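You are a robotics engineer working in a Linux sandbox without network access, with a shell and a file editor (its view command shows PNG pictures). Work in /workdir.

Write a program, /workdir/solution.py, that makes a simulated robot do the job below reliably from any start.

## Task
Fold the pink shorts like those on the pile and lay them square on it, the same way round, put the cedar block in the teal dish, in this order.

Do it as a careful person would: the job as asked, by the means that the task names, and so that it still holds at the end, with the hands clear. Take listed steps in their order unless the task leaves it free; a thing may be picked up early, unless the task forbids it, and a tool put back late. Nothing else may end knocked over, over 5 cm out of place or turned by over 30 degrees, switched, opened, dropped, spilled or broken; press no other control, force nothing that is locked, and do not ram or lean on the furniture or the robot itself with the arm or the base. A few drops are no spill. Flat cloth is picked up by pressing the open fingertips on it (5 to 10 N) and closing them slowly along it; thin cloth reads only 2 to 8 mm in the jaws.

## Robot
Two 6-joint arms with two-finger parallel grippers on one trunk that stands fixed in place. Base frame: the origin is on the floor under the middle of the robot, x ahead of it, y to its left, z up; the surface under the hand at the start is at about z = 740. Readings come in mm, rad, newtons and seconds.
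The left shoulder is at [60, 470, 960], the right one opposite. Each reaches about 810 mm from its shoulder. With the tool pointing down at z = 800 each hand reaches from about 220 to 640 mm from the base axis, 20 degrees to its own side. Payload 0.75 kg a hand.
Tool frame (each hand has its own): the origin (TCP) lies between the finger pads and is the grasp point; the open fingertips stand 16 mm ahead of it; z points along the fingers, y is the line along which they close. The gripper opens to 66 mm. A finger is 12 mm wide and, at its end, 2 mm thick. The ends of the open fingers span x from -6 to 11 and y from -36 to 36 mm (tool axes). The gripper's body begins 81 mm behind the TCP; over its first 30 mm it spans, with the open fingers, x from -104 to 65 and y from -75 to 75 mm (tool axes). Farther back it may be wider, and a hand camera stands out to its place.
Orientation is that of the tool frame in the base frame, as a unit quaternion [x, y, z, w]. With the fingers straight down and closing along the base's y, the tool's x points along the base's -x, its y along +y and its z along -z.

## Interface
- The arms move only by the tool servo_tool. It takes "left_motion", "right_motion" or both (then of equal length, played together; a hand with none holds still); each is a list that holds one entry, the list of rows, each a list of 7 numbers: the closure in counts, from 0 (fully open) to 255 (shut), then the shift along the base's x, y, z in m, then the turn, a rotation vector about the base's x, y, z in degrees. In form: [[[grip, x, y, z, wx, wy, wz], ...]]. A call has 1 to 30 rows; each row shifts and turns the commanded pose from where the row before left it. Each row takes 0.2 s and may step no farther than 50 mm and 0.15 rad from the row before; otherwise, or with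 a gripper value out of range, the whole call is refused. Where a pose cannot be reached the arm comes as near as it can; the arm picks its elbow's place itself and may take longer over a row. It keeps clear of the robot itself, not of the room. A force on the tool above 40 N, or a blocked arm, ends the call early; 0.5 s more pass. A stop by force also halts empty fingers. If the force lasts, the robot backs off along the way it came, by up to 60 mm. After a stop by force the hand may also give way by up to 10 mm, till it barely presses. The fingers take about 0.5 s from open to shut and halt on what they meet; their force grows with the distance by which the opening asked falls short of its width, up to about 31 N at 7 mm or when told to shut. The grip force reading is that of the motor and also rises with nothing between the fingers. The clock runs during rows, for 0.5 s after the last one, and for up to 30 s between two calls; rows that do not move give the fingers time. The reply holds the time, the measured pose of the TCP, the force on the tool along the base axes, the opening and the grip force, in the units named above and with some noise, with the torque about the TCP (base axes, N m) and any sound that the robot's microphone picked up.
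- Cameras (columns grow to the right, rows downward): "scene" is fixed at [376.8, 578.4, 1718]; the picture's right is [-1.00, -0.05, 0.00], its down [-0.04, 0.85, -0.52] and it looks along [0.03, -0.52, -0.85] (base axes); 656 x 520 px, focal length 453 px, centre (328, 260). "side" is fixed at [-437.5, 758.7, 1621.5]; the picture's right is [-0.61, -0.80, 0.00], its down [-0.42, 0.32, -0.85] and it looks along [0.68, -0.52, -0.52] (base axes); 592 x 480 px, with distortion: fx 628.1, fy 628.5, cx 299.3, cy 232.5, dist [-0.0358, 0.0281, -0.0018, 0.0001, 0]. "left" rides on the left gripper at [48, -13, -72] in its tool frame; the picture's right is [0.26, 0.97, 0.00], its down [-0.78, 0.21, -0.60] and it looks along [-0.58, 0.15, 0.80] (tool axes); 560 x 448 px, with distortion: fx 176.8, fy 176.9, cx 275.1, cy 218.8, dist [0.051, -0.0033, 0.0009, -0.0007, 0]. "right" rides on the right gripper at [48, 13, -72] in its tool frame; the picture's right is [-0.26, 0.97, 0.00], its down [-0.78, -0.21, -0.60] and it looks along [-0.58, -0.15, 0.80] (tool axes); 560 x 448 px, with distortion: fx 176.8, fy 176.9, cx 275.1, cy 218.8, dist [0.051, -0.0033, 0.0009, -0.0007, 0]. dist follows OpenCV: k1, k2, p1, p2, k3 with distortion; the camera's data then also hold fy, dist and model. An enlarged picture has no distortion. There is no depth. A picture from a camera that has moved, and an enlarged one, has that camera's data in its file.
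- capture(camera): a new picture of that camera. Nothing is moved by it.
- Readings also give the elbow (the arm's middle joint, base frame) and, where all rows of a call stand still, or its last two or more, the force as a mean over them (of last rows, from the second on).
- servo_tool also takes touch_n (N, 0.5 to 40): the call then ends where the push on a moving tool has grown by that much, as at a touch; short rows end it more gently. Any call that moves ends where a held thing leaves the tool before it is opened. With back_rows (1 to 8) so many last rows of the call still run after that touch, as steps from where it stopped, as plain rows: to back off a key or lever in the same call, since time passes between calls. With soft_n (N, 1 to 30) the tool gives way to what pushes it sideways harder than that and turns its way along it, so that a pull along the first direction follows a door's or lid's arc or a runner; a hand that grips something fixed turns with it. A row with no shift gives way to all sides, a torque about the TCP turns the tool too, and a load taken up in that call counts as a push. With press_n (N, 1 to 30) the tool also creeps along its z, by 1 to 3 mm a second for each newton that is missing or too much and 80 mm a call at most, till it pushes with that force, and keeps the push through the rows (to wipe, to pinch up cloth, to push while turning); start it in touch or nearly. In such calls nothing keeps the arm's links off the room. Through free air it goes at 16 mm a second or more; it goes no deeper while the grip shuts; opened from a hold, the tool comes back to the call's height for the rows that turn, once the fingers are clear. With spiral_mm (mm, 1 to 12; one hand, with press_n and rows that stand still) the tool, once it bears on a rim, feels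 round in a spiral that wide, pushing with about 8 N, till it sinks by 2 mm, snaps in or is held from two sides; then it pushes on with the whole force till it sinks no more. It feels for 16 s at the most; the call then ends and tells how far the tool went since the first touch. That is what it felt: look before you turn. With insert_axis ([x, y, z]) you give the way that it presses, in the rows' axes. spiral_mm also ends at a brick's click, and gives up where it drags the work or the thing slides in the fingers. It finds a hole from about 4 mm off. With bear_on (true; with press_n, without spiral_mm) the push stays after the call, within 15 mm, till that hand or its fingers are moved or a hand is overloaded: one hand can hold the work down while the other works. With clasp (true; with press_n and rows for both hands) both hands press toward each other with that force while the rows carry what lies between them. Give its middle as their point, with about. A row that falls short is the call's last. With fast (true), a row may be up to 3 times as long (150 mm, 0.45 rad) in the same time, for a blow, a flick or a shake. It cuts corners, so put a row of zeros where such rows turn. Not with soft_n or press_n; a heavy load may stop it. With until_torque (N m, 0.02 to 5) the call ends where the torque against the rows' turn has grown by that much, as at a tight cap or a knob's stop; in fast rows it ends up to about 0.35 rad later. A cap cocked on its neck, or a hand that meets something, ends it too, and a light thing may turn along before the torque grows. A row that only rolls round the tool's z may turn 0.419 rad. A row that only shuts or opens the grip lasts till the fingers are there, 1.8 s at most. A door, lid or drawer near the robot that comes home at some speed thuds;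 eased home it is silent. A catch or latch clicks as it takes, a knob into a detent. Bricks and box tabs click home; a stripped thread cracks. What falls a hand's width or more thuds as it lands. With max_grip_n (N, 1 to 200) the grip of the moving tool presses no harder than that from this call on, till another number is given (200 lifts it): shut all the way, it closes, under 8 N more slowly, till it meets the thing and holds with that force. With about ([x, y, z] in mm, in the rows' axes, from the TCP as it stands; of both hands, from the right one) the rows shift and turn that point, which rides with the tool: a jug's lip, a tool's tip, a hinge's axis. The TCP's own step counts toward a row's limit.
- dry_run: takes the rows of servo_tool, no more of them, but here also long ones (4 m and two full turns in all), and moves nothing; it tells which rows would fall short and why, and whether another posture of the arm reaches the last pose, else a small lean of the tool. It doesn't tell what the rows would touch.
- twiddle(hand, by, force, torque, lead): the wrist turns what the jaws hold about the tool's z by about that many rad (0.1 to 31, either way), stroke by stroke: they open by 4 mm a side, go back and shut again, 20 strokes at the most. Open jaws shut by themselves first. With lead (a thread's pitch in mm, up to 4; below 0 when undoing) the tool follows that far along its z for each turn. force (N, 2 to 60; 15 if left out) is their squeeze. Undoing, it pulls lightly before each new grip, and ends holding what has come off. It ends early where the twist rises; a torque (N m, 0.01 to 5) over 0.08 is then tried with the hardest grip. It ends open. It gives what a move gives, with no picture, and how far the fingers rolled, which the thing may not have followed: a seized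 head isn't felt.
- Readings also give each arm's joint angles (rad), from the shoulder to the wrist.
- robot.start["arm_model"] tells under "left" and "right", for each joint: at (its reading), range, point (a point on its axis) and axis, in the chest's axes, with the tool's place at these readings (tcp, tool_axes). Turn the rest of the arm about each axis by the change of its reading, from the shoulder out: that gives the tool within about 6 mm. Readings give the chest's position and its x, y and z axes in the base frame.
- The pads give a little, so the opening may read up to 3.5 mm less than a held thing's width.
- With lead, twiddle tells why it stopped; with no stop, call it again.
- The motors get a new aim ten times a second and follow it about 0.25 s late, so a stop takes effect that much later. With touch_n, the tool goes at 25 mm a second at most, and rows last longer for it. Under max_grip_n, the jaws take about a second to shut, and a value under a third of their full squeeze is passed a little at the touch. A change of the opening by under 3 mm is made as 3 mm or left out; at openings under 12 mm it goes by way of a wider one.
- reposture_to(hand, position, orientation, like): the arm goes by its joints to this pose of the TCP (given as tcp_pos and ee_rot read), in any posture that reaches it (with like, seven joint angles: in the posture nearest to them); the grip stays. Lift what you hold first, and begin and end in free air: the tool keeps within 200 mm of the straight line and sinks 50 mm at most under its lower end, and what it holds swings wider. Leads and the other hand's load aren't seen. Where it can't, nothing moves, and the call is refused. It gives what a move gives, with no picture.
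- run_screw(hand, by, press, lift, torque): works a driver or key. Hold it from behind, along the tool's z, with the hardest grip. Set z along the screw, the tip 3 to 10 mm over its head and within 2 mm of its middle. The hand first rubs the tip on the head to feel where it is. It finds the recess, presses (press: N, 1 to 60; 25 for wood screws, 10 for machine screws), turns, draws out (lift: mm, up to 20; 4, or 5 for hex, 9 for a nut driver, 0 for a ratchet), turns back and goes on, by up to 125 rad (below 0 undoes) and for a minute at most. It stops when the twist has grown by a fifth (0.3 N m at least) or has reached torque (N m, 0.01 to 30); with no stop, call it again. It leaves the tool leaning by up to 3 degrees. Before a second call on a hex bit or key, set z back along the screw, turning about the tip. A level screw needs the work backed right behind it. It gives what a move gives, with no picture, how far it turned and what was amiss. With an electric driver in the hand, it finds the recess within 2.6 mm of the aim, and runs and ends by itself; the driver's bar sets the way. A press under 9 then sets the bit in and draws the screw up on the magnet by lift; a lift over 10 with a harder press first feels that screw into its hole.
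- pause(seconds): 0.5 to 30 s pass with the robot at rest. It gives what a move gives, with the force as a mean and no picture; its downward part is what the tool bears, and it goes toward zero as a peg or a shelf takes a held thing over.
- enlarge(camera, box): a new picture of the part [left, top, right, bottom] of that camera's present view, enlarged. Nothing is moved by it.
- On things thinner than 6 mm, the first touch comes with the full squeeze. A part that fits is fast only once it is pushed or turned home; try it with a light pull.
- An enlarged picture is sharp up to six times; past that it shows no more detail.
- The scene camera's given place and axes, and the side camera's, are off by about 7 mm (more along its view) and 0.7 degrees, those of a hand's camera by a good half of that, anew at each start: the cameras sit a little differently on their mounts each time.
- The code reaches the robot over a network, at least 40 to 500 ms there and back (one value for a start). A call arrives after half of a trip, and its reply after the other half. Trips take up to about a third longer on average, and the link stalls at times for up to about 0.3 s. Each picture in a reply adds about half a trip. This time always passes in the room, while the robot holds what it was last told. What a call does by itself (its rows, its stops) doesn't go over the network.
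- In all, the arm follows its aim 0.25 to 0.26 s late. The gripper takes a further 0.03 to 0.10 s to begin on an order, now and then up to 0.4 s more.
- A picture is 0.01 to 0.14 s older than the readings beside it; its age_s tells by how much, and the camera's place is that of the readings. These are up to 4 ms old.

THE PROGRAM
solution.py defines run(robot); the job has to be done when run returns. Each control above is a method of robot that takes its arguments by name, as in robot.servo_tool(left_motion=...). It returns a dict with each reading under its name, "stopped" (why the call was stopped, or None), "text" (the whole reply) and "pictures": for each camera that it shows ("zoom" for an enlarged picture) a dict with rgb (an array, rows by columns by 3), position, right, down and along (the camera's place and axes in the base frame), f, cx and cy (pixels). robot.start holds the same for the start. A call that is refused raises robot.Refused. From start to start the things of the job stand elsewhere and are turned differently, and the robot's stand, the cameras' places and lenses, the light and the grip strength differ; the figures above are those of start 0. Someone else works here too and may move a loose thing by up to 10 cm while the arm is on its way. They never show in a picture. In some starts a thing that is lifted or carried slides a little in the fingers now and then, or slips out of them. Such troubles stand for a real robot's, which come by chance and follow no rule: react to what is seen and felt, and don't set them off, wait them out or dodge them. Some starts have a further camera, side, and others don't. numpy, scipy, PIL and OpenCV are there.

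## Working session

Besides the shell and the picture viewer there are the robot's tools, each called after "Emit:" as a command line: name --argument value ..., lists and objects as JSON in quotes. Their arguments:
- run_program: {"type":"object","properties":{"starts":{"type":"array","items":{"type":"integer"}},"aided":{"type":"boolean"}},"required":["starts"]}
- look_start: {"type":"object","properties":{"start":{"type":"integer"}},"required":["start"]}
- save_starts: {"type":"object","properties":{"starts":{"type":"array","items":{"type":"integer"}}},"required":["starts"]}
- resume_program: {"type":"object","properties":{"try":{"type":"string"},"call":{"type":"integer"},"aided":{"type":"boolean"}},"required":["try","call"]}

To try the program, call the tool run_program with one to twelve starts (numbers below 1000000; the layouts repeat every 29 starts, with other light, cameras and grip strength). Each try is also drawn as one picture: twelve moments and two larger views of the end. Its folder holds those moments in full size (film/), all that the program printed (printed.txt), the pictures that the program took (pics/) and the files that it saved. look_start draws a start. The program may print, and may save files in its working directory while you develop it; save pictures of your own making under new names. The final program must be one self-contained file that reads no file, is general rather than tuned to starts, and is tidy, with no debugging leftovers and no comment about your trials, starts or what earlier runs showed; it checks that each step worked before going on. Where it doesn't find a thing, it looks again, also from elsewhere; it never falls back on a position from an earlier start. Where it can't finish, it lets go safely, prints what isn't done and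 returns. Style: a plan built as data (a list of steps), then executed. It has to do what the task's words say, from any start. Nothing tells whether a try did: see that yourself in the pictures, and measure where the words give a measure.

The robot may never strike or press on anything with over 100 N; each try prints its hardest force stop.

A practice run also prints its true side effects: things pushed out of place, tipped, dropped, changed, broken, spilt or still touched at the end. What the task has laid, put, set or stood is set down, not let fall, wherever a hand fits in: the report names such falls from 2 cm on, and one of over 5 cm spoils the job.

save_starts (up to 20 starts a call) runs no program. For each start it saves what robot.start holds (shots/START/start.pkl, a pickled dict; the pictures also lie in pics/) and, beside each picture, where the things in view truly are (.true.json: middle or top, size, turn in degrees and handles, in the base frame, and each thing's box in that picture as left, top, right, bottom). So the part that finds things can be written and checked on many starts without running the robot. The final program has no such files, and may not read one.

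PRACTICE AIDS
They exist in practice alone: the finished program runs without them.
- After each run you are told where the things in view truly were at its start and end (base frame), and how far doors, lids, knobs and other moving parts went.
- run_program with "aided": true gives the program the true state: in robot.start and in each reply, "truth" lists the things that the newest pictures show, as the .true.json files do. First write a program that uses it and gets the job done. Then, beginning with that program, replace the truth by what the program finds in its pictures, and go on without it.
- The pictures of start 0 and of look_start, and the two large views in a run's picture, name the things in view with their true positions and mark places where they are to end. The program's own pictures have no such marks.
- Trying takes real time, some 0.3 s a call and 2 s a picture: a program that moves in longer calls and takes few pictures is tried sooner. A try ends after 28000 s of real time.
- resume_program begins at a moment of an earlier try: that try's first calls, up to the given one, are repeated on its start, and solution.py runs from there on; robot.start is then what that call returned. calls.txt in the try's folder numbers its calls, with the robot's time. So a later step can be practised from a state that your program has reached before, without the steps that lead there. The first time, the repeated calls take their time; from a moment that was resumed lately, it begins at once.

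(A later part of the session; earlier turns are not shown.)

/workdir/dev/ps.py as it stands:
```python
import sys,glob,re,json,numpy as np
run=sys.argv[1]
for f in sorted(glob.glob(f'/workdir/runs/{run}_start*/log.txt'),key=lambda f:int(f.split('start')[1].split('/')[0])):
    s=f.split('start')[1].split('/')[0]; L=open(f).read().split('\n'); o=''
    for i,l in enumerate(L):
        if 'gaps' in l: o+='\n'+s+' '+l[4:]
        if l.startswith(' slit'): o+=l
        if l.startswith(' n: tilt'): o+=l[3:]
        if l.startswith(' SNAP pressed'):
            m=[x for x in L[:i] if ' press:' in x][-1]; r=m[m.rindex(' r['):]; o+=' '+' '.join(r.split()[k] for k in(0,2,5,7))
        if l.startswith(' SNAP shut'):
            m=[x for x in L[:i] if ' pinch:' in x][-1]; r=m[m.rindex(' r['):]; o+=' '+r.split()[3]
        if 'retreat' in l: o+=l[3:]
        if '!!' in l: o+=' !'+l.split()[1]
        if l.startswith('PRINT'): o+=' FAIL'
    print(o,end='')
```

Emit:
run_program --starts '[33,3,7,28,37,26,10,19,23,0,5,21]' --aided true

```text
start 33: the program ran to its end; ended at 178 s after 164 calls; force stops 0; side effects: none; picture: runs/023_start33/film.png
truly, at the start (base frame, mm): pink shorts middle [476.0, 90.0, 743.0], its own corners (two of the hem, then the upper outer ends) [[238.0, -227.0, 746.0], [238.0, 407.0, 746.0], [718.0, 289.0, 746.0], [717.0, -105.0, 750.0]], the middle of its top edge [718.0, 90.0, 743.0], 100% lying open; cedar block middle [651.0, -271.0, 751.0], turned -57.0 degrees; teal dish top [627.0, 440.0, 744.0], turned -99.0 degrees; folded blue shorts middle [407.0, -418.0, 764.0], turned -89.0 degrees; folded yellow shorts middle [414.0, -424.0, 748.0], turned -91.0 degrees; teal dish middle [627.0, 440.0, 751.0],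 turned -99.0 degrees
truly, at the end (base frame, mm): pink shorts middle [420.0, -397.0, 783.0], its own corners (two of the hem, then the upper outer ends) [[482.0, -547.0, 773.0], [490.0, -579.0, 769.0], [574.0, -416.0, 772.0], [564.0, -427.0, 804.0]], the middle of its top edge [533.0, -237.0, 793.0], 30% lying open; cedar block middle [628.0, 443.0, 755.0], turned -5.0 degrees; teal dish top [627.0, 440.0, 744.0], turned -99.0 degrees; folded blue shorts middle [434.0, -410.0, 764.0], turned -84.0 degrees; folded yellow shorts middle [441.0, -406.0, 748.0], turned -86.0 degrees; teal dish middle [627.0, 440.0, 751.0], turned -99.0 degrees

start 3: the program ran to its end; ended at 283 s after 188 calls; force stops 1, the hardest at 40 N; side effects: none; picture: runs/023_start3/film.png
truly, at the start (base frame, mm): pink shorts middle [426.0, 90.0, 743.0], its own corners (two of the hem, then the upper outer ends) [[188.0, -227.0, 746.0], [188.0, 407.0, 746.0], [668.0, 289.0, 746.0], [667.0, -105.0, 750.0]], the middle of its top edge [668.0, 90.0, 743.0], 100% lying open; cedar block middle [638.0, -433.0, 751.0], turned -116.0 degrees; teal dish top [612.0, 424.0, 744.0], turned -82.0 degrees; folded blue shorts middle [359.0, -423.0, 764.0], turned -89.0 degrees; folded yellow shorts middle [365.0, -428.0, 748.0], turned -92.0 degrees; teal dish middle [612.0, 424.0, 751.0], turned -82.0 degrees
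truly, at the end (base frame, mm): pink shorts middle [371.0, -392.0, 782.0], its own corners (two of the hem, then the upper outer ends) [[431.0, -534.0, 773.0], [447.0, -559.0, 781.0], [531.0, -441.0, 772.0], [518.0, -425.0, 806.0]], the middle of its top edge [508.0, -245.0, 776.0], 31% lying open; cedar block middle [615.0, 417.0, 755.0], turned 174.0 degrees; teal dish top [612.0, 424.0, 744.0], turned -82.0 degrees; folded blue shorts middle [376.0, -417.0, 764.0], turned -91.0 degrees; folded yellow shorts middle [386.0, -415.0, 748.0], turned -92.0 degrees; teal dish middle [612.0, 424.0, 751.0], turned -82.0 degrees

start 7: the program ran to its end; ended at 231 s after 182 calls; force stops 0; side effects: none; picture: runs/023_start7/film.png
truly, at the start (base frame, mm): pink shorts middle [476.0, 40.0, 743.0], its own corners (two of the hem, then the upper outer ends) [[238.0, -277.0, 746.0], [238.0, 357.0, 746.0], [718.0, 239.0, 746.0], [717.0, -155.0, 750.0]], the middle of its top edge [718.0, 40.0, 743.0], 100% lying open; cedar block middle [646.0, -395.0, 751.0], turned -134.0 degrees; teal dish top [451.0, 439.0, 744.0], turned -82.0 degrees; teal dish middle [451.0, 439.0, 751.0], turned -82.0 degrees; folded blue shorts middle [367.0, -443.0, 764.0], turned -84.0 degrees; folded yellow shorts middle [373.0, -448.0, 748.0], turned -87.0 degrees
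truly, at the end (base frame, mm): pink shorts middle [395.0, -448.0, 782.0], its own corners (two of the hem, then the upper outer ends) [[462.0, -602.0, 765.0], [475.0, -617.0, 768.0], [532.0, -506.0, 771.0], [515.0, -512.0, 804.0]], the middle of its top edge [530.0, -319.0, 790.0], 29% lying open; cedar block middle [460.0, 442.0, 755.0], turned 177.0 degrees; teal dish top [451.0, 439.0, 744.0], turned -82.0 degrees; folded blue shorts middle [390.0, -448.0, 764.0], turned -88.0 degrees; folded yellow shorts middle [400.0, -446.0, 748.0], turned -90.0 degrees; teal dish middle [451.0, 439.0, 751.0], turned -82.0 degrees

start 28: the program ran to its end; ended at 195 s after 182 calls; force stops 0; side effects: none; picture: runs/023_start28/film.png
truly, at the start (base frame, mm): pink shorts middle [426.0, 40.0, 743.0], its own corners (two of the hem, then the upper outer ends) [[188.0, -277.0, 746.0], [188.0, 357.0, 746.0], [668.0, 239.0, 746.0], [667.0, -155.0, 750.0]], the middle of its top edge [668.0, 40.0, 743.0], 100% lying open; cedar block middle [655.0, -400.0, 751.0], turned 0.0 degrees; teal dish top [550.0, 409.0, 744.0], turned -112.0 degrees; folded blue shorts middle [406.0, -473.0, 764.0], turned -90.0 degrees; teal dish middle [550.0, 409.0, 751.0], turned -112.0 degrees
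truly, at the end (base frame, mm): pink shorts middle [424.0, -471.0, 781.0], its own corners (two of the hem, then the upper outer ends) [[463.0, -636.0, 773.0], [467.0, -646.0, 784.0], [571.0, -531.0, 766.0], [556.0, -552.0, 792.0]], the middle of its top edge [588.0, -362.0, 794.0], 31% lying open; cedar block middle [549.0, 409.0, 755.0], turned -7.0 degrees; teal dish top [550.0, 409.0, 744.0], turned -112.0 degrees; folded blue shorts middle [424.0, -481.0, 764.0], turned -89.0 degrees; folded yellow shorts middle [432.0, -478.0, 748.0], turned -90.0 degrees; teal dish middle [550.0, 409.0, 751.0], turned -112.0 degrees

start 37: the program ran to its end; ended at 232 s after 182 calls; force stops 0; side effects: none; picture: runs/023_start37/film.png
truly, at the start (base frame, mm): pink shorts middle [426.0, -10.0, 743.0], its own corners (two of the hem, then the upper outer ends) [[188.0, -327.0, 746.0], [188.0, 307.0, 746.0], [668.0, 189.0, 746.0], [667.0, -205.0, 750.0]], the middle of its top edge [668.0, -10.0, 743.0], 100% lying open; cedar block middle [614.0, -477.0, 751.0], turned 45.0 degrees; teal dish top [555.0, 341.0, 744.0], turned -103.0 degrees; teal dish middle [555.0, 341.0, 751.0], turned -103.0 degrees
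truly, at the end (base frame, mm): pink shorts middle [359.0, -494.0, 782.0], its own corners (two of the hem, then the upper outer ends) [[368.0, -678.0, 763.0], [395.0, -676.0, 778.0], [486.0, -577.0, 773.0], [494.0, -568.0, 794.0]], the middle of its top edge [529.0, -390.0, 785.0], 31% lying open; cedar block middle [552.0, 335.0, 755.0], turned -16.0 degrees; teal dish top [555.0, 342.0, 744.0], turned -102.0 degrees; folded blue shorts middle [371.0, -507.0, 764.0], turned -101.0 degrees; folded yellow shorts middle [380.0, -507.0, 748.0], turned -102.0 degrees; teal dish middle [555.0, 342.0, 751.0], turned -102.0 degrees

start 26: the program ran to its end; ended at 227 s after 197 calls; force stops 0; side effects: none; picture: runs/023_start26/film.png
truly, at the start (base frame, mm): pink shorts middle [476.0, -10.0, 743.0], its own corners (two of the hem, then the upper outer ends) [[238.0, -327.0, 746.0], [238.0, 307.0, 746.0], [718.0, 189.0, 746.0], [717.0, -205.0, 750.0]], the middle of its top edge [718.0, -10.0, 743.0], 100% lying open; cedar block middle [635.0, -452.0, 751.0], turned -126.0 degrees; teal dish top [624.0, 378.0, 744.0], turned -103.0 degrees; folded blue shorts middle [413.0, -486.0, 764.0], turned -89.0 degrees
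truly, at the end (base frame, mm): pink shorts middle [427.0, -485.0, 781.0], its own corners (two of the hem, then the upper outer ends) [[488.0, -659.0, 758.0], [498.0, -669.0, 777.0], [565.0, -542.0, 775.0], [548.0, -545.0, 800.0]], the middle of its top edge [564.0, -355.0, 792.0], 30% lying open; cedar block middle [622.0, 378.0, 755.0], turned 169.0 degrees; teal dish top [625.0, 379.0, 744.0], turned -103.0 degrees; folded blue shorts middle [427.0, -491.0, 764.0], turned -89.0 degrees; folded yellow shorts middle [434.0, -487.0, 748.0], turned -90.0 degrees; teal dish middle [625.0, 379.0, 751.0], turned -103.0 degrees

start 10: the program ran to its end; ended at 136 s after 131 calls; force stops 0; side effects: fs pile was pushed out of place; picture: runs/023_start10/film.png
truly, at the start (base frame, mm): pink shorts middle [476.0, -60.0, 743.0], its own corners (two of the hem, then the upper outer ends) [[238.0, -377.0, 746.0], [238.0, 257.0, 746.0], [718.0, 139.0, 746.0], [717.0, -255.0, 750.0]], the middle of its top edge [718.0, -60.0, 743.0], 100% lying open; cedar block middle [615.0, -551.0, 751.0], turned 141.0 degrees; teal dish top [531.0, 336.0, 744.0], turned -76.0 degrees; folded blue shorts middle [410.0, -549.0, 764.0], turned -85.0 degrees; folded yellow shorts middle [417.0, -554.0, 748.0], turned -88.0 degrees; teal dish middle [531.0, 336.0, 751.0], turned -76.0 degrees
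truly, at the end (base frame, mm): pink shorts middle [558.0, -30.0, 767.0], its own corners (two of the hem, then the upper outer ends) [[507.0, -185.0, 793.0], [520.0, -188.0, 779.0], [536.0, -96.0, 769.0], [579.0, -91.0, 743.0]], the middle of its top edge [541.0, 46.0, 741.0], 21% lying open; cedar block middle [615.0, -551.0, 751.0], turned 141.0 degrees; teal dish top [531.0, 336.0, 744.0], turned -76.0 degrees; folded blue shorts middle [412.0, -214.0, 764.0], turned -73.0 degrees; folded yellow shorts middle [418.0, -221.0, 748.0], turned -75.0 degrees; teal dish middle [531.0, 336.0, 751.0], turned -76.0 degrees
Stopped: three tries did not do it. Not done: check the folded shorts; slide the pile back to its place; put the block in the dish

start 19: the program ran to its end; ended at 231 s after 191 calls; force stops 1, the hardest at 40 N; side effects: none; picture: runs/023_start19/film.png
truly, at the start (base frame, mm): pink shorts middle [476.0, -60.0, 743.0], its own corners (two of the hem, then the upper outer ends) [[238.0, -377.0, 746.0], [238.0, 257.0, 746.0], [718.0, 139.0, 746.0], [717.0, -255.0, 750.0]], the middle of its top edge [718.0, -60.0, 743.0], 100% lying open; cedar block middle [721.0, -427.0, 751.0], turned -169.0 degrees; teal dish top [585.0, 321.0, 744.0], turned -84.0 degrees; folded blue shorts middle [391.0, -545.0, 764.0], turned -83.0 degrees; folded yellow shorts middle [398.0, -550.0, 748.0], turned -86.0 degrees; teal dish middle [585.0, 321.0, 751.0], turned -84.0 degrees
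truly, at the end (base frame, mm): pink shorts middle [465.0, -552.0, 783.0], its own corners (two of the hem, then the upper outer ends) [[505.0, -693.0, 768.0], [513.0, -720.0, 751.0], [580.0, -630.0, 741.0], [595.0, -580.0, 802.0]], the middle of its top edge [577.0, -439.0, 756.0], 30% lying open; cedar block middle [581.0, 322.0, 755.0], turned 166.0 degrees; teal dish top [585.0, 321.0, 744.0], turned -84.0 degrees; folded blue shorts middle [432.0, -543.0, 764.0], turned -83.0 degrees; folded yellow shorts middle [439.0, -538.0, 748.0], turned -86.0 degrees; teal dish middle [585.0, 321.0, 751.0], turned -84.0 degrees

start 23: the program ran to its end; ended at 302 s after 182 calls; force stops 0; side effects: none; picture: runs/023_start23/film.png
truly, at the start (base frame, mm): pink shorts middle [426.0, -60.0, 743.0], its own corners (two of the hem, then the upper outer ends) [[188.0, -377.0, 746.0], [188.0, 257.0, 746.0], [668.0, 139.0, 746.0], [667.0, -255.0, 750.0]], the middle of its top edge [668.0, -60.0, 743.0], 100% lying open; cedar block middle [629.0, -427.0, 751.0], turned 170.0 degrees; teal dish top [586.0, 275.0, 744.0], turned -64.0 degrees; folded blue shorts middle [380.0, -547.0, 764.0], turned -93.0 degrees; folded yellow shorts middle [386.0, -553.0, 748.0], turned -96.0 degrees
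truly, at the end (base frame, mm): pink shorts middle [387.0, -532.0, 782.0], its own corners (two of the hem, then the upper outer ends) [[429.0, -699.0, 773.0], [465.0, -695.0, 765.0], [536.0, -587.0, 781.0], [539.0, -563.0, 800.0]], the middle of its top edge [529.0, -395.0, 772.0], 31% lying open; cedar block middle [592.0, 275.0, 755.0], turned 159.0 degrees; teal dish top [587.0, 283.0, 744.0], turned -64.0 degrees; folded blue shorts middle [395.0, -550.0, 764.0], turned -93.0 degrees; folded yellow shorts middle [405.0, -549.0, 748.0], turned -95.0 degrees; teal dish middle [587.0, 283.0, 751.0], turned -64.0 degrees

start 0: the program ran to its end; ended at 199 s after 180 calls; force stops 2, the hardest at 47 N; side effects: none; picture: runs/023_start0/film.png
truly, at the start (base frame, mm): pink shorts middle [426.0, 90.0, 743.0], its own corners (two of the hem, then the upper outer ends) [[188.0, -227.0, 746.0], [188.0, 407.0, 746.0], [668.0, 289.0, 746.0], [667.0, -105.0, 750.0]], the middle of its top edge [668.0, 90.0, 743.0], 100% lying open; cedar block middle [622.0, -364.0, 751.0], turned 84.0 degrees; teal dish top [558.0, 427.0, 744.0], turned -95.0 degrees; folded blue shorts middle [311.0, -415.0, 764.0], turned -91.0 degrees; folded yellow shorts middle [317.0, -420.0, 748.0], turned -94.0 degrees; teal dish middle [558.0, 427.0, 751.0], turned -95.0 degrees
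truly, at the end (base frame, mm): pink shorts middle [339.0, -389.0, 782.0], its own corners (two of the hem, then the upper outer ends) [[412.0, -555.0, 767.0], [432.0, -554.0, 777.0], [482.0, -423.0, 771.0], [487.0, -417.0, 798.0]], the middle of its top edge [460.0, -230.0, 771.0], 30% lying open; cedar block middle [561.0, 418.0, 755.0], turned -4.0 degrees; teal dish top [558.0, 427.0, 744.0], turned -95.0 degrees; folded blue shorts middle [341.0, -416.0, 764.0], turned -89.0 degrees; folded yellow shorts middle [342.0, -411.0, 748.0], turned -90.0 degrees; teal dish middle [558.0, 427.0, 751.0], turned -95.0 degrees

start 5: the program ran to its end; ended at 169 s after 119 calls; force stops 0; side effects: none; picture: runs/023_start5/film.png
truly, at the start (base frame, mm): pink shorts middle [426.0, 90.0, 743.0], its own corners (two of the hem, then the upper outer ends) [[188.0, -227.0, 746.0], [188.0, 407.0, 746.0], [668.0, 289.0, 746.0], [667.0, -105.0, 750.0]], the middle of its top edge [668.0, 90.0, 743.0], 100% lying open; cedar block middle [659.0, -393.0, 751.0], turned -101.0 degrees; teal dish top [521.0, 498.0, 744.0], turned -113.0 degrees; folded blue shorts middle [310.0, -417.0, 764.0], turned -89.0 degrees; folded yellow shorts middle [317.0, -423.0, 748.0], turned -92.0 degrees; teal dish middle [521.0, 498.0, 751.0], turned -113.0 degrees
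truly, at the end (base frame, mm): pink shorts middle [362.0, -411.0, 782.0], its own corners (two of the hem, then the upper outer ends) [[440.0, -533.0, 773.0], [460.0, -556.0, 765.0], [506.0, -472.0, 757.0], [514.0, -455.0, 796.0]], the middle of its top edge [509.0, -277.0, 768.0], 31% lying open; cedar block middle [659.0, -393.0, 751.0], turned -101.0 degrees; teal dish top [521.0, 498.0, 744.0], turned -113.0 degrees; folded blue shorts middle [355.0, -428.0, 764.0], turned -86.0 degrees; folded yellow shorts middle [359.0, -424.0, 748.0], turned -87.0 degrees; teal dish middle [521.0, 498.0, 751.0], turned -113.0 degrees
Stopped: three tries did not do it. Not done: slide the pile back to its place; put the block in the dish

start 21: the program ran to its end; ended at 290 s after 224 calls; force stops 1, the hardest at 40 N; side effects: none; picture: runs/023_start21/film.png
truly, at the start (base frame, mm): pink shorts middle [426.0, 40.0, 743.0], its own corners (two of the hem, then the upper outer ends) [[188.0, -277.0, 746.0], [188.0, 357.0, 746.0], [668.0, 239.0, 746.0], [667.0, -155.0, 750.0]], the middle of its top edge [668.0, 40.0, 743.0], 100% lying open; cedar block middle [719.0, -252.0, 751.0], turned -98.0 degrees; teal dish top [638.0, 364.0, 744.0], turned -117.0 degrees; folded blue shorts middle [342.0, -457.0, 764.0], turned -80.0 degrees; folded yellow shorts middle [349.0, -462.0, 748.0], turned -83.0 degrees; teal dish middle [638.0, 364.0, 751.0], turned -117.0 degrees
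truly, at the end (base frame, mm): pink shorts middle [376.0, -433.0, 777.0], its own corners (two of the hem, then the upper outer ends) [[474.0, -554.0, 752.0], [498.0, -551.0, 751.0], [515.0, -489.0, 748.0], [524.0, -481.0, 776.0]], the middle of its top edge [508.0, -299.0, 760.0], 29% lying open; cedar block middle [633.0, 365.0, 755.0], turned 168.0 degrees; teal dish top [638.0, 367.0, 744.0], turned -117.0 degrees; folded blue shorts middle [307.0, -456.0, 763.0], turned -84.0 degrees; folded yellow shorts middle [371.0, -445.0, 748.0], turned -82.0 degrees; teal dish middle [638.0, 367.0, 751.0], turned -117.0 degrees
```

```bash
cd /workdir && python3 dev/sum.py 023 'w!hr' | sed 's/the force on the tool passed its limit at//; s/the held thing left the tool/LEFT/g' ; python3 dev/ps.py 023 | cut -c1-130; python3 dev/mv.py pack 4 400 023 end
```

```text
0 | 34:l7.0r4.2 44:l4.8r4.1 HALVED [[175,-16,760],[171,-11,741],[603,95,742],[661,32,750]] [672,218,742] 780.0 59:r0.0 <70 shove:701  row 2 (right hand):  41 N (t> <78 shove:701  row 1 (right hand): the force on the tool passed its limit at 47 N (t> <99 pinch:428  row 2 (left hand): LEFT> | 102:l7.8r7.6 108:l6.4r7.6 <115 lay_on_pile:790 left hand , : row 1 (row 1: the arm would meet the robot's body; short by 15.0 mm and 0.0> RES [[208,-295,-3],[227,-294,6],[279,-164,0],[284,-158,26],[260,28,-1]] 44.0 pile [332,-239] 6.0 123:r0.0
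3 | 34:l5.5r4.1 44:l4.8r3.9 HALVED [[191,-51,761],[193,-60,741],[668,21,742],[671,34,769]] [669,218,744] 778.0 59:r0.0 <62 shove:701  row 2 (right hand):  40 N (t> <91 pinch:427  row 1 (left hand): LEFT> | 95:l10.3r8.1 98:l7.4r6.7 105:l7.1r6.0 RES [[198,-269,1],[214,-293,9],[296,-176,0],[282,-159,34],[274,19,9]] 35.0 pile [398,-231] 11.0 116:r0.0
5 | 34:l6.5r4.6 44:l4.9r4.2 HALVED [[195,-48,759],[194,-71,743],[636,86,742],[677,33,766]] [674,207,741] 779.0 59:r0.0 | 86:l7.2r7.6 <96 lay_on_pile:786 left hand , : row 14 (row 14: the arm would meet the robot's body; short by 21.0 mm and 0> <99 lay_on_pile:790 left hand , : row 1 (row 1: the arm would meet the robot's body; short by 18.0 mm and 0.0> RES [[217,-265,1],[236,-290,-3],[287,-210,-13],[295,-193,25],[302,-15,-3]] 48.0 pile [328,-238] 15.0 107:r0.0 PRINT Stopped: three tries did not do it. Not done: slide the pile back to its place; put the block in the dish
7 | 34:l4.2r4.1 HALVED [[190,-43,760],[199,-60,741],[660,78,741],[662,68,760]] [643,261,752] 777.0 59:r0.0 | 95:l10.6r7.4 98:l7.4r6.7 102:l6.3r6.0 RES [[207,-310,-6],[220,-326,2],[280,-216,-1],[263,-221,33],[281,-29,18]] 36.0 pile [394,-221] 16.0 116:r0.0 125:r1.0
10 | 34:l8.1r8.4 <50 see_halved:657 left hand , : row 2 (row 2: joint 6 at its end (1 is at the shoulder); short by 7.0 mm an> HALVED [[177,-27,758],[178,-41,741],[644,50,742],[661,59,760]] [647,235,746] 778.0 59:r0.0 | 95:l9.9r8.4 98:l8.4r8.1 <102 lay_on_pile:782 left hand , : row 6 (row 6: joint 4 at its end (1 is at the shoulder); short by 8.0 mm an> <105 lay_on_pile:786 left hand , : row 1 (row 1: joint 4 at its end (1 is at the shoulder); short by 12.0 mm a> <108 lay_on_pile:790 left hand , : row 3 (row 3: joint 4 at its end (1 is at the shoulder); short by 12.0 mm a> <110 see_packet:796 left hand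 , : row 2 (row 2: joint 4 at its end (1 is at the shoulder); short by 18.0 mm a> RES [[238,-159,21],[250,-165,7],[292,-82,-3],[335,-90,-29],[338,52,-31]] 38.0 pile [412,-214] 17.0 <116 see_packet:796 left hand , : row 1 (row 1: joint 4 at its end (1 is at the shoulder); short by 18.0 mm a> RES [[238,-159,21],[250,-165,7],[292,-82,-3],[335,-90,-29],[338,52,-31]] 38.0 pile [412,-214] 17.0 <122 see_packet:796 left hand , : row 1 (row 1: joint 4 at its end (1 is at the shoulder); short by 19.0 mm a> RES [[238,-159,21],[250,-165,7],[292,-82,-3],[335,-90,-29],[338,52,-31]] 38.0 pile [412,-214] 17.0 PRINT Stopped: three tries did not do it. Not done: check the folded shorts; slide the pile back to its place; put the block in the dish <131 clear_hands:934 left hand , : row 1 (row 1: joint 4 at its end (1 is at the shoulder); short by 17.0 mm a>
19 | 34:l4.3r4.3 HALVED [[183,-24,760],[181,-30,732],[594,103,741],[661,56,754]] [665,232,741] 775.0 59:r0.0 <71 shove:701  row 3 (right hand):  40 N (t> | 104:l1.9r7.6 RES [[193,-311,1],[199,-341,-15],[272,-256,-31],[294,-208,34],[293,-66,-12]] 51.0 pile [394,-201] 17.0 125:r0.0
21 | 34:l5.2r3.9 HALVED [[174,-8,765],[168,-6,743],[603,73,741],[664,11,750]] [682,187,741] 779.0 59:r0.0 <71 shove:701  row 2 (right hand):  40 N (t> | 104:l8.1r7.8 107:l6.8r7.8 114:l7.0r7.0 RES [[289,-276,-15],[312,-275,-21],[338,-217,-20],[346,-209,3],[355,-28,-14]] 31.0 pile [321,-218] 8.0 125:r0.0 172:r8.3
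23 | 34:l4.4r3.6 HALVED [[163,-26,770],[143,-19,745],[622,-52,746],[653,-33,758]] [668,130,741] 773.0 59:r0.0 | 95:l9.5r7.8 98:l6.6r7.0 RES [[182,-304,1],[216,-298,-7],[282,-186,9],[283,-163,28],[265,6,4]] 34.0 pile [420,-257] 14.0 116:r0.0
26 | 34:l4.4r4.2 HALVED [[168,-25,754],[177,-23,727],[644,71,743],[644,53,756]] [640,248,752] 777.0 59:r0.0 | 95:l8.4r7.6 98:l6.9r7.2 RES [[199,-323,-8],[208,-331,8],[277,-206,3],[260,-208,28],[278,-18,21]] 36.0 pile [419,-206] 14.0 116:r0.0
28 | 34:l6.2r4.3 44:l5.5r3.9 <48 halve:652 left hand , : row 2 (row 2: the arm can't take that pose from this posture; short by 10.0> HALVED [[192,-55,756],[206,-65,742],[606,105,742],[672,32,751]] [671,226,753] 781.0 59:r0.0 | 95:l8.2r10.1 98:l8.2r7.4 102:l7.4r7.0 RES [[173,-313,1],[176,-323,12],[284,-211,-5],[269,-233,21],[306,-43,22]] 34.0 pile [418,-240] 15.0 116:r0.0
33 | 34:l4.6r4.1 HALVED [[206,-56,761],[211,-67,741],[600,127,742],[682,59,749]] [662,252,752] 780.0 59:r0.0 | 86:l8.7r7.8 89:l7.6r7.6 RES [[175,-296,1],[178,-330,-2],[278,-176,0],[267,-186,32],[255,6,22]] 38.0 pile [424,-231] 13.0 107:r0.0
37 | 34:l4.8r3.4 <46 halve:649 left hand , : row 14 (row 14: the arm can't take that pose from this posture; short by 7.> HALVED [[187,-92,755],[176,-68,742],[578,71,742],[661,26,752]] [655,202,742] 774.0 59:r0.0 | 95:l7.7r10.9 98:l7.7r7.4 102:l6.8r7.0 RES [[170,-325,-7],[195,-319,6],[266,-203,1],[271,-192,22],[271,-12,14]] 41.0 pile [391,-254] 14.0 116:r0.0

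0 gaps [34.  29.5]; slit 63.7 4.0 tilt 2.5 first 66 r[249,67,748] F[-5,-13,22] M[-1.21,-0.03,0.15] tilt=2.4 w=4.2 retreat [36 28];
3 gaps [34.  29.5]; slit 52.3 4.0 tilt 2.5 first 66 r[240,64,744] F[-6,-16,15] M[-0.81,-0.01,0.1] tilt=2.6 w=4.1 retreat [26 38]; 
5 gaps [32.5 29.5]; slit 47.5 -10.0 tilt 2.5 first 66 r[237,60,742] F[-7,-16,17] M[-0.79,0.08,0.12] tilt=1.4 w=4.6 retreat [36 44]
7 gaps [31.  29.5]; slit 52.0 -1.0 tilt 2.5 first 66 r[304,41,744] F[-7,-15,19] M[-0.78,0.22,-0.08] tilt=3.2 w=4.1 retreat [24 36]
10 gaps [31. 31.]; slit 49.0 5.0 tilt 2.5 first 66 r[290,30,745] F[-5,-10,19] M[-0.91,0.13,-0.06] tilt=2.5 w=8.4 retreat [32 34]; 
19 gaps [29.5 31. ]; slit 57.5 -4.0 tilt 2.5 first 66 r[300,23,747] F[-5,-10,22] M[-1.06,0.13,-0.01] tilt=3.3 w=4.3 retreat [32 30
21 gaps [31.  29.5]; slit 79.1 -23.0 tilt 2.5 first 66 r[245,54,746] F[-6,-14,19] M[-0.7,-0.03,0.11] tilt=1.6 w=3.9 retreat [30 44
23 gaps [32.5 31. ]; slit 79.3 1.0 tilt 2.5 first 66 r[238,28,744] F[-2,-7,18] M[-0.93,0.08,0.1] tilt=1.3 w=3.6 retreat [24 32]; r
26 gaps [28.  29.5]; slit 56.5 -3.0 tilt 2.5 first 66 r[315,26,747] F[-5,-11,21] M[-1.06,0.2,-0.02] tilt=3.4 w=4.2 retreat [28 42]
28 gaps [31. 31.]; slit 56.8 3.0 tilt 2.5 first 66 r[249,43,739] F[-6,-16,12] M[-0.63,0.1,0.05] tilt=2.4 w=4.3 retreat [46 40]; !h
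33 gaps [29.5 26.5]; slit 51.9 3.0 tilt 2.5 first 66 r[286,67,742] F[-5,-12,16] M[-0.52,0.04,-0.03] tilt=1.8 w=4.1 retreat [40 34]
37 gaps [28.  29.5]; slit 61.2 4.0 tilt 2.5 first 66 r[258,29,740] F[-6,-13,13] M[-0.57,0.07,0.03] tilt=2.6 w=3.4 retreat [28 30];
```

View /workdir/dev/v.png

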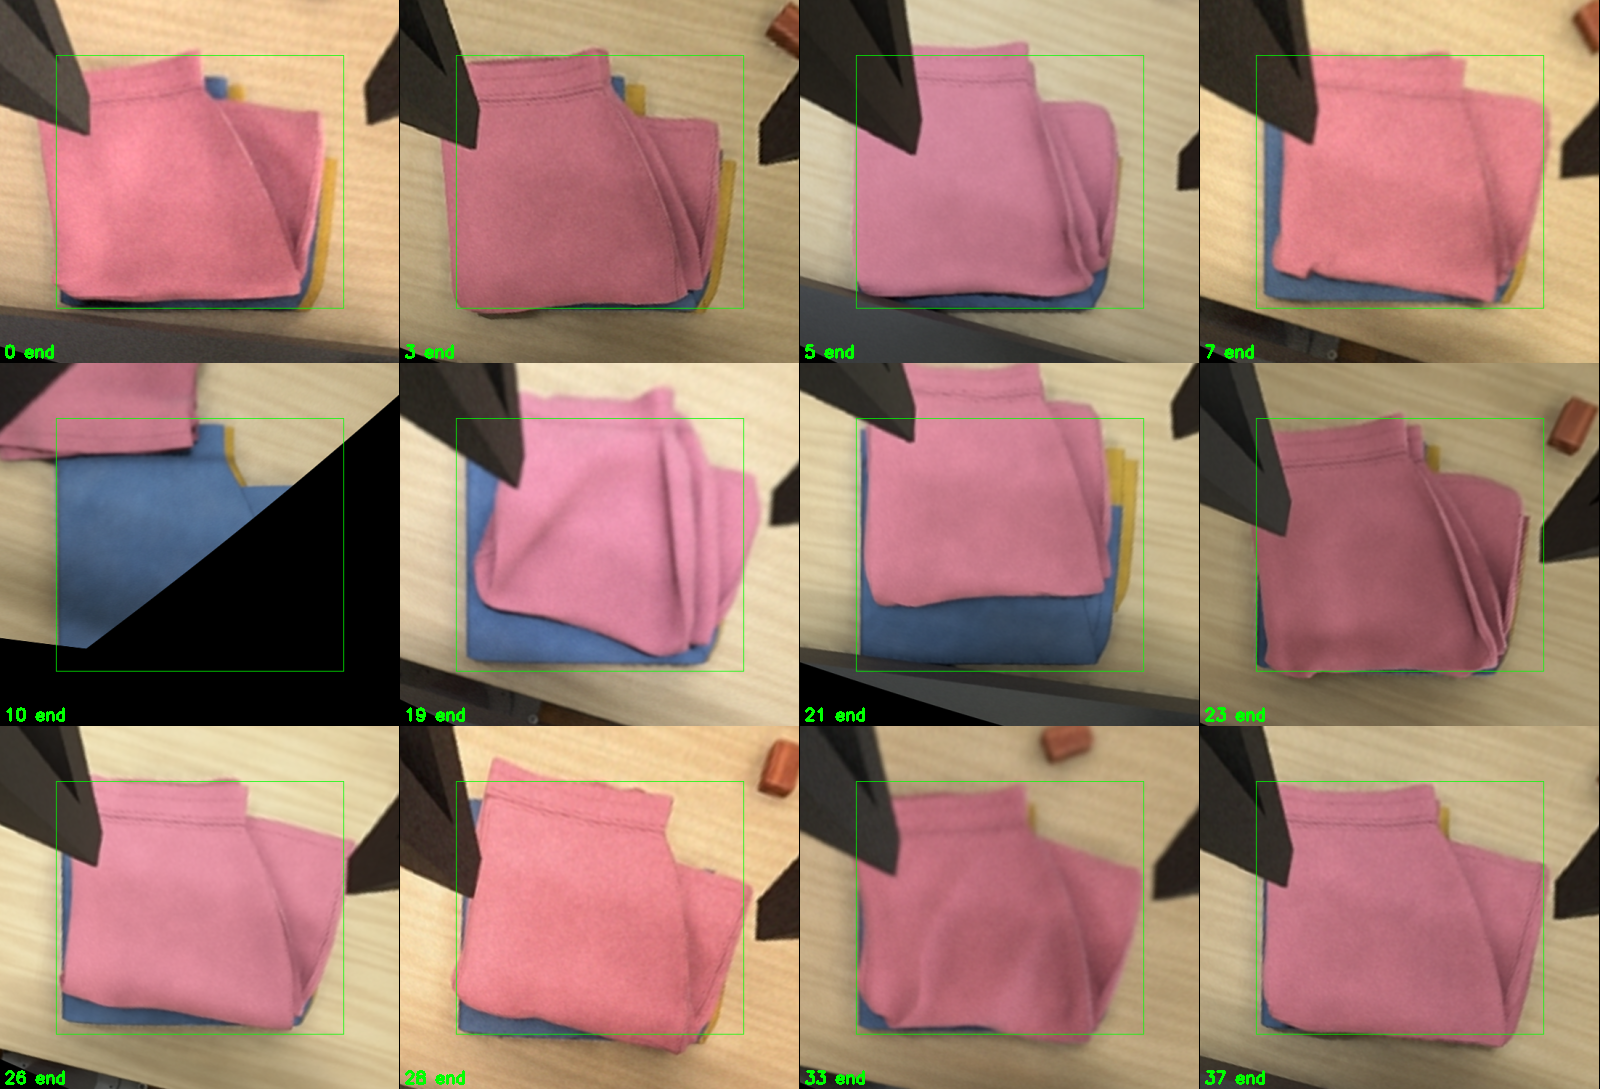

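```bash
cd /workdir && for s in 21 0 3; do echo == $s; sed -n '/STEP fetch_pile/,/STEP measure_pile/p' runs/023_start$s/log.txt | grep -v "SNAP\|see_pile" | sed 's/ w=.* a\[/ a[/; s/tilt=[-0-9.]*//; s/r\[[-0-9.,]*\]off.*//' | cut -c1-120; done; sed -n '/STEP halve/,/STEP fetch/p' runs/023_start10/log.txt | cut -c1-130
```

```text
== 21
STEP fetch_pile W=411
 FIND PILE [339.5,-454.2,10.2] err[-2.5,2.8,0.2] 0.85 0.84 
 goal [403.1,-220.3,9.0]
 n: shove [ 339.5 -454.2   10.2] way [ 31.8 117.   -0.6] u -72;
59 shove:697 t=72.0 r[296,-623,754] e[-1,1,2] F[3,-5,-1] a[1.5,0.1,-0.2]  
60 shove:701 t=73.3 r[301,-571,752] e[-2,-4,3] F[5,-7,-1] a[1.1,0.1,-0.5]  
61 shove:701 t=74.6 r[311,-534,751] e[-2,-6,4] F[4,-7,1] a[0.8,-0.3,-0.6]  
62 shove:701 t=76.0 r[321,-496,752] e[-1,-8,5] F[2,-7,4] a[0.8,-0.2,-0.6]  
63 shove:702 t=77.8 r[326,-525,894] e[-3,2,-3] F[1,0,-6] a[1.6,1.0,0.3]  
 FIND PILE [359.2,-330.0,10.5] err[-2.8,3.0,0.5] 0.88 0.79 
 n: shove [ 359.2 -330.    10.5] way [ 43.9 109.8  -1.5] u -75;
68 shove:697 t=87.3 r[316,-501,756] e[2,-1,4] F[2,-2,4] a[1.1,-0.3,0.3]  
69 shove:701 t=88.7 r[322,-451,754] e[3,-6,6] F[4,-5,1] a[0.9,-0.2,-0.6]  
70 shove:701 t=89.8 r[328,-421,754] e[2,-12,8] F[-10,-12,32] a[0.7,-0.5,-1.1]  
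71 shove:701 t=91.0 r[331,-416,755] e[-4,-43,12] F[2,0,8] a[0.9,-0.0,-2.1]  !! stopped in row 2 (right hand): the force 
72 shove:702 t=92.7 r[333,-457,899] e[-4,-1,-6] F[1,0,-5] a[-0.1,1.0,-0.2]  
 FIND PILE [368.8,-249.3,11.4] err[-4.2,2.7,0.4] 0.88 0.88 
 n: shove [ 368.8 -249.3   11.4] way [34.3 29.  -2.3] u -85;
77 shove:697 t=102.0 r[320,-432,753] e[3,-13,1] F[2,-8,9] a[-0.5,-0.7,-0.8]  
78 shove:701 t=103.1 r[320,-405,753] e[8,-13,3] F[3,-9,17] a[-0.5,-1.1,-1.4]  
79 shove:701 t=104.0 r[320,-397,752] e[7,-14,4] F[2,-9,12] a[-0.4,-1.1,-1.6]  
80 shove:701 t=105.0 r[320,-390,751] e[8,-16,5] F[0,-11,14] a[-0.5,-1.1,-1.9]  
81 shove:702 t=106.8 r[316,-415,890] e[-2,-1,-6] F[1,1,-5] a[-0.3,0.8,-0.1]  
 FIND PILE [373.3,-212.5,10.1] err[-4.7,2.5,0.1] 0.88 0.89 
STEP measure_pile W=486
== 0
STEP fetch_pile W=363
 FIND PILE [304.7,-412.0,-1.7] err[-6.3,3.0,-0.7] 0.84 0.67 
 goal [357.7,-220.1,4.0]
 n: shove [ 304.7 -412.    -1.7] way [26.5 95.9  2.9] u -30;
59 shove:697 t=62.3 r[271,-576,756] e[1,1,4] F[3,-4,0] a[1.2,0.7,-0.1]  
60 shove:701 t=63.5 r[282,-534,754] e[1,-8,5] F[4,-10,4] a[0.7,0.4,-0.6]  
61 shove:701 t=64.4 r[295,-504,753] e[2,-10,7] F[3,-11,10] a[0.7,-0.1,-1.2]  
62 shove:701 t=65.4 r[309,-474,753] e[5,-11,8] F[-2,-12,26] a[0.6,-0.2,-1.2]  
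63 shove:702 t=67.0 r[302,-501,891] e[-2,2,-4] F[0,0,-6] a[1.5,1.5,0.2]  
 FIND PILE [316.6,-310.4,7.8] err[-6.4,2.6,-0.2] 0.86 0.72 
 n: shove [ 316.6 -310.4    7.8] way [41.1 90.3 -3.8] u -85;
68 shove:697 t=75.2 r[256,-477,758] e[2,0,6] F[3,0,4] a[0.9,0.2,0.1]  
69 shove:701 t=76.4 r[261,-435,755] e[3,-8,7] F[1,-9,20] a[0.7,0.2,-0.8]  
70 shove:701 t=77.4 r[261,-430,756] e[-3,-35,11] F[3,0,6] a[0.1,2.2,-0.8]  !! stopped in row 2 (right hand): the force o
71 shove:702 t=79.0 r[261,-467,899] e[-3,4,-7] F[0,1,-6] a[0.2,0.6,0.1]  
 FIND PILE [323.0,-266.0,7.4] err[-7.0,3.0,-0.6] 0.84 0.75 
 n: shove [ 323.  -266.     7.4] way [34.7 45.9 -3.4] u -85;
76 shove:697 t=87.3 r[263,-440,754] e[4,-8,2] F[-1,-8,12] a[-0.4,-0.8,-1.0]  
77 shove:701 t=88.3 r[261,-406,753] e[2,-9,4] F[-5,-12,26] a[-0.3,-0.4,-0.5]  
78 shove:701 t=89.3 r[260,-398,752] e[-1,-17,5] F[-4,-7,18] a[-0.7,0.4,0.2]  !! stopped in row 1 (right hand): the force
79 shove:702 t=90.9 r[263,-439,897] e[1,0,-5] F[0,2,-7] a[0.2,0.7,-0.9]  
 FIND PILE [324.4,-236.1,5.8] err[-7.6,2.9,-0.2] 0.84 0.72 
STEP measure_pile W=420
== 3
STEP fetch_pile W=433
 FIND PILE [351.2,-417.6,-0.1] err[-7.8,5.4,-1.1] 0.9 0.99 
 goal [405.6,-232.2,9.3]
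 n: shove [ 3.512e+02 -4.176e+02 -1.000e-01] way [ 54.4 185.4   9.4] u -39;
59 shove:697 t=86.9 r[313,-580,759] e[1,2,7] F[4,-2,1] a[1.1,1.0,0.2]  
60 shove:701 t=88.8 r[338,-508,756] e[0,-5,9] F[-6,-5,18] a[0.7,0.8,-0.8]  
61 shove:701 t=90.5 r[364,-457,756] e[-1,-15,12] F[-11,-10,18] a[0.4,0.5,-1.9]  
62 shove:701 t=91.8 r[370,-447,757] e[-21,-65,17] F[8,5,0] a[0.7,0.3,-4.6]  !! stopped in row 2 (right hand): the force 
63 shove:702 t=93.8 r[370,-494,900] e[-6,-7,-7] F[0,1,-6] a[0.1,1.8,-1.1]  
 FIND PILE [383.6,-285.9,8.4] err[-7.4,4.1,-0.6] 0.89 1.0 
 n: shove [ 383.6 -285.9    8.4] way [22.  53.8  0.9] u -62;
68 shove:697 t=104.4 r[345,-465,753] e[-1,-10,1] F[4,-1,4] a[-0.2,0.1,-0.9]  
69 shove:701 t=105.8 r[348,-436,753] e[-1,-18,3] F[-2,-8,15] a[-0.4,-0.1,-2.4]  
70 shove:701 t=106.8 r[352,-420,751] e[-2,-18,3] F[-5,-7,12] a[-0.4,0.1,-2.2]  
71 shove:701 t=107.9 r[357,-402,749] e[-3,-18,2] F[-7,-6,8] a[-0.5,0.2,-2.3]  
72 shove:702 t=109.8 r[359,-432,890] e[-7,-9,-8] F[1,0,-5] a[0.1,1.5,-1.0]  
 FIND PILE [390.7,-226.6,10.2] err[-8.3,4.4,-0.8] 0.9 0.98 
STEP measure_pile W=487
STEP halve W=317
44 halve:643 t=47.9 l[572,-81,965] e[-6,0,-7] F[-9,13,2] w=7.8 g=6.2 M[-0.14,0.06,-0.14] a[0.5,0.2,-0.5] tilt=-43.3 r[257,-197,103
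 SNAP hang 45 [[213,-335,828],[178,-305,807],[583,-73,775],[611,-124,799]] [606,-54,956] 1058.0
46 halve:649 t=52.0 l[600,200,759] e[-4,-4,5] F[0,0,4] w=8.1 g=6.0 M[-0.25,0.09,-0.06] a[-1.1,-0.0,-0.8] tilt=-0.5 r[255,175,756] 
47 halve:651 t=52.9 l[600,202,758] e[-3,-2,4] F[1,0,4] w=21.9 g=0.1 M[-0.19,0.07,-0.02] a[-0.7,-0.2,-1.0] tilt=-0.2 r[255,175,756]
48 halve:652 t=54.2 l[598,233,753] e[-7,-3,-7] F[10,-4,-7] w=21.9 g=0.0 M[0.12,-0.05,0.04] a[-0.2,0.8,-0.6] tilt=-20.2 r[259,220,7
49 halve:653 t=55.4 l[598,226,854] e[-6,5,-16] F[1,0,-7] w=21.9 g=0.0 M[-0.01,-0.14,0.14] a[-0.3,1.8,0.3] tilt=-20.6 r[252,207,845
STEP see_halved W=422
50 see_halved:657 t=56.4 l[576,226,880] e[206,-4,-180] F[12,-5,-5] w=27.9 g=0.0 M[-0.08,-0.11,0.06] a[-22.2,-32.4,-6.4] tilt=-19.0
 FIND HALVED [655.6,253.0,-1.3,-3.1,-27.5]  0.78 0.64 l[0.0,0.0,0.0,0.0,0.0,0.0]off[3,-1,0]
STEP fetch_pile W=428
```

```bash
cd /workdir && for s in 0 3 5 7 10 19 21 23 26 28 33 37; do echo -n "$s: "; grep "FIND PILE\|FIND PACKET\| n: shove" runs/023_start$s/log.txt | awk '{ if($1=="n:"){ sub(/.*way/,"way"); gsub(/ +/," "); printf "%s ", $0 } else printf "%s ", $3 }'; echo; done | sed 's/\.[0-9]//g'
```

```text
0: [304,-412,-1] way [26 95 2] u -30; [316,-310,7] way [41 90 -3] u -85; [323,-266,7] way [34 45 -3] u -85; [324,-236,5] [325,-233,5] [331,-222,14] way [ 4 -178 -7] u 17; [351,-408,12] 
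3: [351,-417,-0] way [ 54 185 9] u -39; [383,-285,8] way [22. 53 0] u -62; [390,-226,10] [390,-227,10] [403,-211,16] way [ -39 -189 -10] u 68; [382,-403,4] 
5: [300,-413,0] way [ 53 174 3] u -47; [317,-234,15] [318,-233,16] [338,-217,14] way [ 7 -180. -15] u 49; [370,-417,3] 
7: [370,-444,4] way [ 25. 117. 3] u -41; [384,-329,10] way [ 36. 118 0] u -66; [398,-221,15] [397,-220,15] [419,-231,8] way [ -13 -112 -5] u 75; [418,-349,1] way [ -27 -109 -2] u 69; [414,-466,-2] 
10: [407,-549,4] way [ 6 174 3] u -15; [418,-369,5] way [ 1 168 5] u -10; [408,-213,16] [409,-212,16] [506,-55,-71] [506,-55,-72] [490,-128,-40] 
19: [394,-549,6] way [ 12 172 2] u -28; [402,-369,9] way [ 17 165 1] u -40; [397,-256,17] way [22 51 -6] u -85; [396,-205,15] [394,-199,15] [436,-217,3] way [-100e-01 -149e+02 -400e+00] u 46; [469,-395,-0] way [ -34 -174 -5] u 70; [473,-574,-7] 
21: [339,-454,10] way [ 31 117. -0] u -72; [359,-330,10] way [ 43 109 -1] u -75; [368,-249,11] way [34 29. -2] u -85; [373,-212,10] [376,-209,10] [402,-199,12] way [ -15 -122 -0] u 51; [394,-340,6] way [ -22 -105 5] u 34; [385,-465,6] way [-13 19 5] u 40; [395,-449,11] 
23: [370,-542,-4] way [ 24 146 7] u -3; [401,-386,-0] way [ 18 136 11] u -2; [412,-251,13] [412,-254,13] [418,-251,18] way [ -21. -143 -8] u 73; [404,-394,6] way [ -27 -145 -6] u 42; [392,-545,1] 
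26: [412,-485,0] way [ 3 142 5] u 2; [426,-344,3] way [ -6 144 8. ] u 10; [419,-206,13] [420,-203,13] [437,-207,5] way [ -3 -141 -6] u 51; [451,-356,-1] way [ -21 -135 -5] u 51; [428,-500,-0] 
28: [398,-470,-1] way [ 10 122. 6] u 2; [409,-354,5] way [ 10 127 5] u -16; [413,-238,13] [411,-235,13] [426,-243,4] way [ -6 -117 -7] u 60; [430,-367,-3] way [ -18 -113 -6] u 53; [430,-483,-8] 
33: [403,-410,0] way [ 16 181 10] u -8; [422,-230,13] [419,-229,12] [421,-235,17] way [ -16. -181 -11] u 57; [430,-412,11] 
37: [332,-502,-5] way [ 37 126 7] u -19; [367,-374,2] way [ 40 124 7] u -45; [392,-252,14] [389,-256,13] [389,-258,13] way [ -22 -123. -9] u 86; [391,-384,1] way [ -47 -120 -8] u 83; [367,-508,-11] 
```

```bash
cd /workdir && sed -n '/STEP lay_on_pile/,/STEP return/p' runs/023_start21/log.txt | grep -v "SNAP" | sed 's/ g=[^ ]* M[^ ]* a[^ ]*//g' | cut -c1-150; for s in 0 3 5 7 19 23 26 28 33 37; do echo -n "$s "; grep "RESULT" runs/023_start$s/log.txt | sed 's/.*pile//' | tr '\n' ' '; grep -h "lay_on_pile:79[0]\|lay_on_pile:786" runs/023_start$s/log.txt | grep -o " [lr]\[[^ ]* e[^ ]* F[^ ]*" | sed 's/ e[^ ]*//' | tr -d '\n'; echo; done; python3 dev/mv.py side 3 520 023 61,70,78 0 21
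```

```text
STEP lay_on_pile W=707
107 lay_on_pile:777 t=141.5 l[428,177,790] e[-4,0,-10] F[9,-6,-8] w=6.8 tilt=-1.8 r[391,17,777] e[-6,-8,-23] F[10,17,-6] w=7.8 tilt=-3.4 
110 lay_on_pile:779 t=144.5 l[432,180,1030] e[0,3,-16] F[1,0,-8] w=6.8 tilt=22.3 r[396,23,1018] e[-1,-2,-28] F[3,3,-6] w=7.3 tilt=-36.0 
111 lay_on_pile:782 t=147.4 l[542,-79,998] e[-2,2,-14] F[-14,17,-2] w=6.5 tilt=47.7 r[565,-237,1002] e[-3,-1,-10] F[-8,-5,-2] w=7.3 tilt=-44.1 
 RESULT hang2 HR,HL,WL,WR,S [[270,-259,36],[290,-267,12],[304,-206,-10],[371,-218,-2],[352,-41,-31]] 246.0 pile [378,-215] 10.0
114 lay_on_pile:786 t=151.6 l[281,-131,798] e[9,2,4] F[2,-3,4] w=7.0 tilt=10.6 r[300,-288,798] e[3,-1,4] F[1,1,1] w=7.0 tilt=-11.4 
 RESULT laid2 HR,HL,WL,WR,S [[290,-275,-16],[313,-274,-21],[338,-218,-22],[352,-212,3],[361,-31,-20]] 47.0 pile [321,-218] 8.0
116 lay_on_pile:789 t=153.2 l[274,-132,795] e[2,1,1] F[0,-1,3] w=26.0 tilt=9.7 r[297,-289,796] e[0,-2,2] F[2,2,1] w=26.0 tilt=-10.7 
117 lay_on_pile:790 t=154.6 l[216,-140,794] e[2,4,-2] F[-2,5,4] w=26.0 tilt=-9.8 r[237,-304,796] e[-1,-5,0] F[-5,-4,2] w=26.0 tilt=9.6 
118 lay_on_pile:791 t=155.9 l[214,-87,855] e[0,2,-16] F[5,-12,-5] w=26.0 tilt=-10.4 r[236,-304,891] e[-2,-6,-5] F[1,0,-7] w=26.0 tilt=10.6 
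STEP see_packet W=916
119 see_packet:796 t=159.4 l[300,420,997] e[0,0,-3] F[-2,0,-6] w=65.8 tilt=-0.3 r[315,-205,1098] e[-1,-5,-2] F[-8,-8,-7] w=66.0 tilt=-1.1 
 RESULT end HR,HL,WL,WR,S [[289,-276,-15],[312,-275,-21],[338,-217,-20],[346,-209,3],[355,-28,-14]] 31.0 pile [321,-218] 8.0
 FIND PACKET [402.6,-199.2,12.1] err[81.6,18.8,4.1] 0.75 0.6 r[-0.3,0.5,-0.1,1.3,0.8,0.7]off[0,-2,-1]
STEP return_pile W=928
0  [332,-239] 6.0  [332,-239] 6.0  [332,-239] 6.0  [341,-416] 1.0  l[241,-153,796] F[1,-3,4] r[243,-304,808] F[1,1,2] l[233,-151,793] F[0,6,-2] r[219,-309,805] F[-4,-3,-2]
3  [399,-231] 11.0  [398,-231] 11.0  [398,-231] 11.0  [376,-417] -1.0  l[298,-147,793] F[1,1,4] r[315,-300,804] F[1,0,3] l[233,-158,792] F[-5,14,3] r[253,-311,805] F[-7,-4,2]
5  [329,-238] 15.0  [328,-238] 15.0  [328,-238] 15.0  l[227,-157,804] F[-1,7,4] r[250,-315,802] F[4,2,3] l[237,-155,805] F[3,-3,2] r[233,-321,798] F[-3,-2,1]
7  [394,-220] 16.0  [394,-221] 16.0  [394,-221] 16.0  [390,-448] 2.0  l[297,-152,796] F[2,-2,4] r[329,-310,804] F[2,0,3] l[232,-166,789] F[-1,4,1] r[265,-328,803] F[-6,-3,1]
19  [394,-201] 17.0  [394,-201] 17.0  [394,-201] 17.0  [432,-543] 7.0  l[287,-118,798] F[0,-2,4] r[328,-294,802] F[2,1,3] l[226,-131,794] F[-5,10,3] r[266,-311,800] F[-7,-4,2]
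23  [420,-257] 14.0  [420,-257] 14.0  [420,-257] 14.0  [395,-550] -3.0  l[315,-179,796] F[1,-2,5] r[340,-345,801] F[1,0,2] l[250,-192,794] F[-2,8,3] r[278,-360,800] F[-6,-2,1]
26  [419,-205] 14.0  [419,-206] 14.0  [419,-206] 14.0  [427,-491] 1.0  l[321,-128,800] F[3,-3,7] r[348,-291,802] F[2,1,3] l[253,-143,794] F[-5,11,4] r[286,-307,800] F[-5,-4,2]
28  [418,-240] 15.0  [418,-240] 15.0  [418,-240] 15.0  [424,-481] 1.0  l[313,-170,795] F[1,-1,4] r[340,-328,802] F[2,-1,3] l[249,-185,792] F[-7,19,3] r[277,-343,802] F[-6,-4,2]
33  [424,-231] 13.0  [424,-231] 13.0  [424,-231] 13.0  [434,-410] 6.0  l[335,-158,798] F[10,-15,4] r[345,-320,804] F[2,2,1] l[262,-169,792] F[-7,16,4] r[284,-336,800] F[-6,-3,2]
37  [391,-254] 14.0  [391,-254] 14.0  [391,-254] 14.0  [371,-507] -11.0  l[286,-185,798] F[0,1,4] r[319,-348,800] F[3,0,4] l[224,-197,794] F[-4,15,1] r[253,-365,800] F[-7,-3,1]
```

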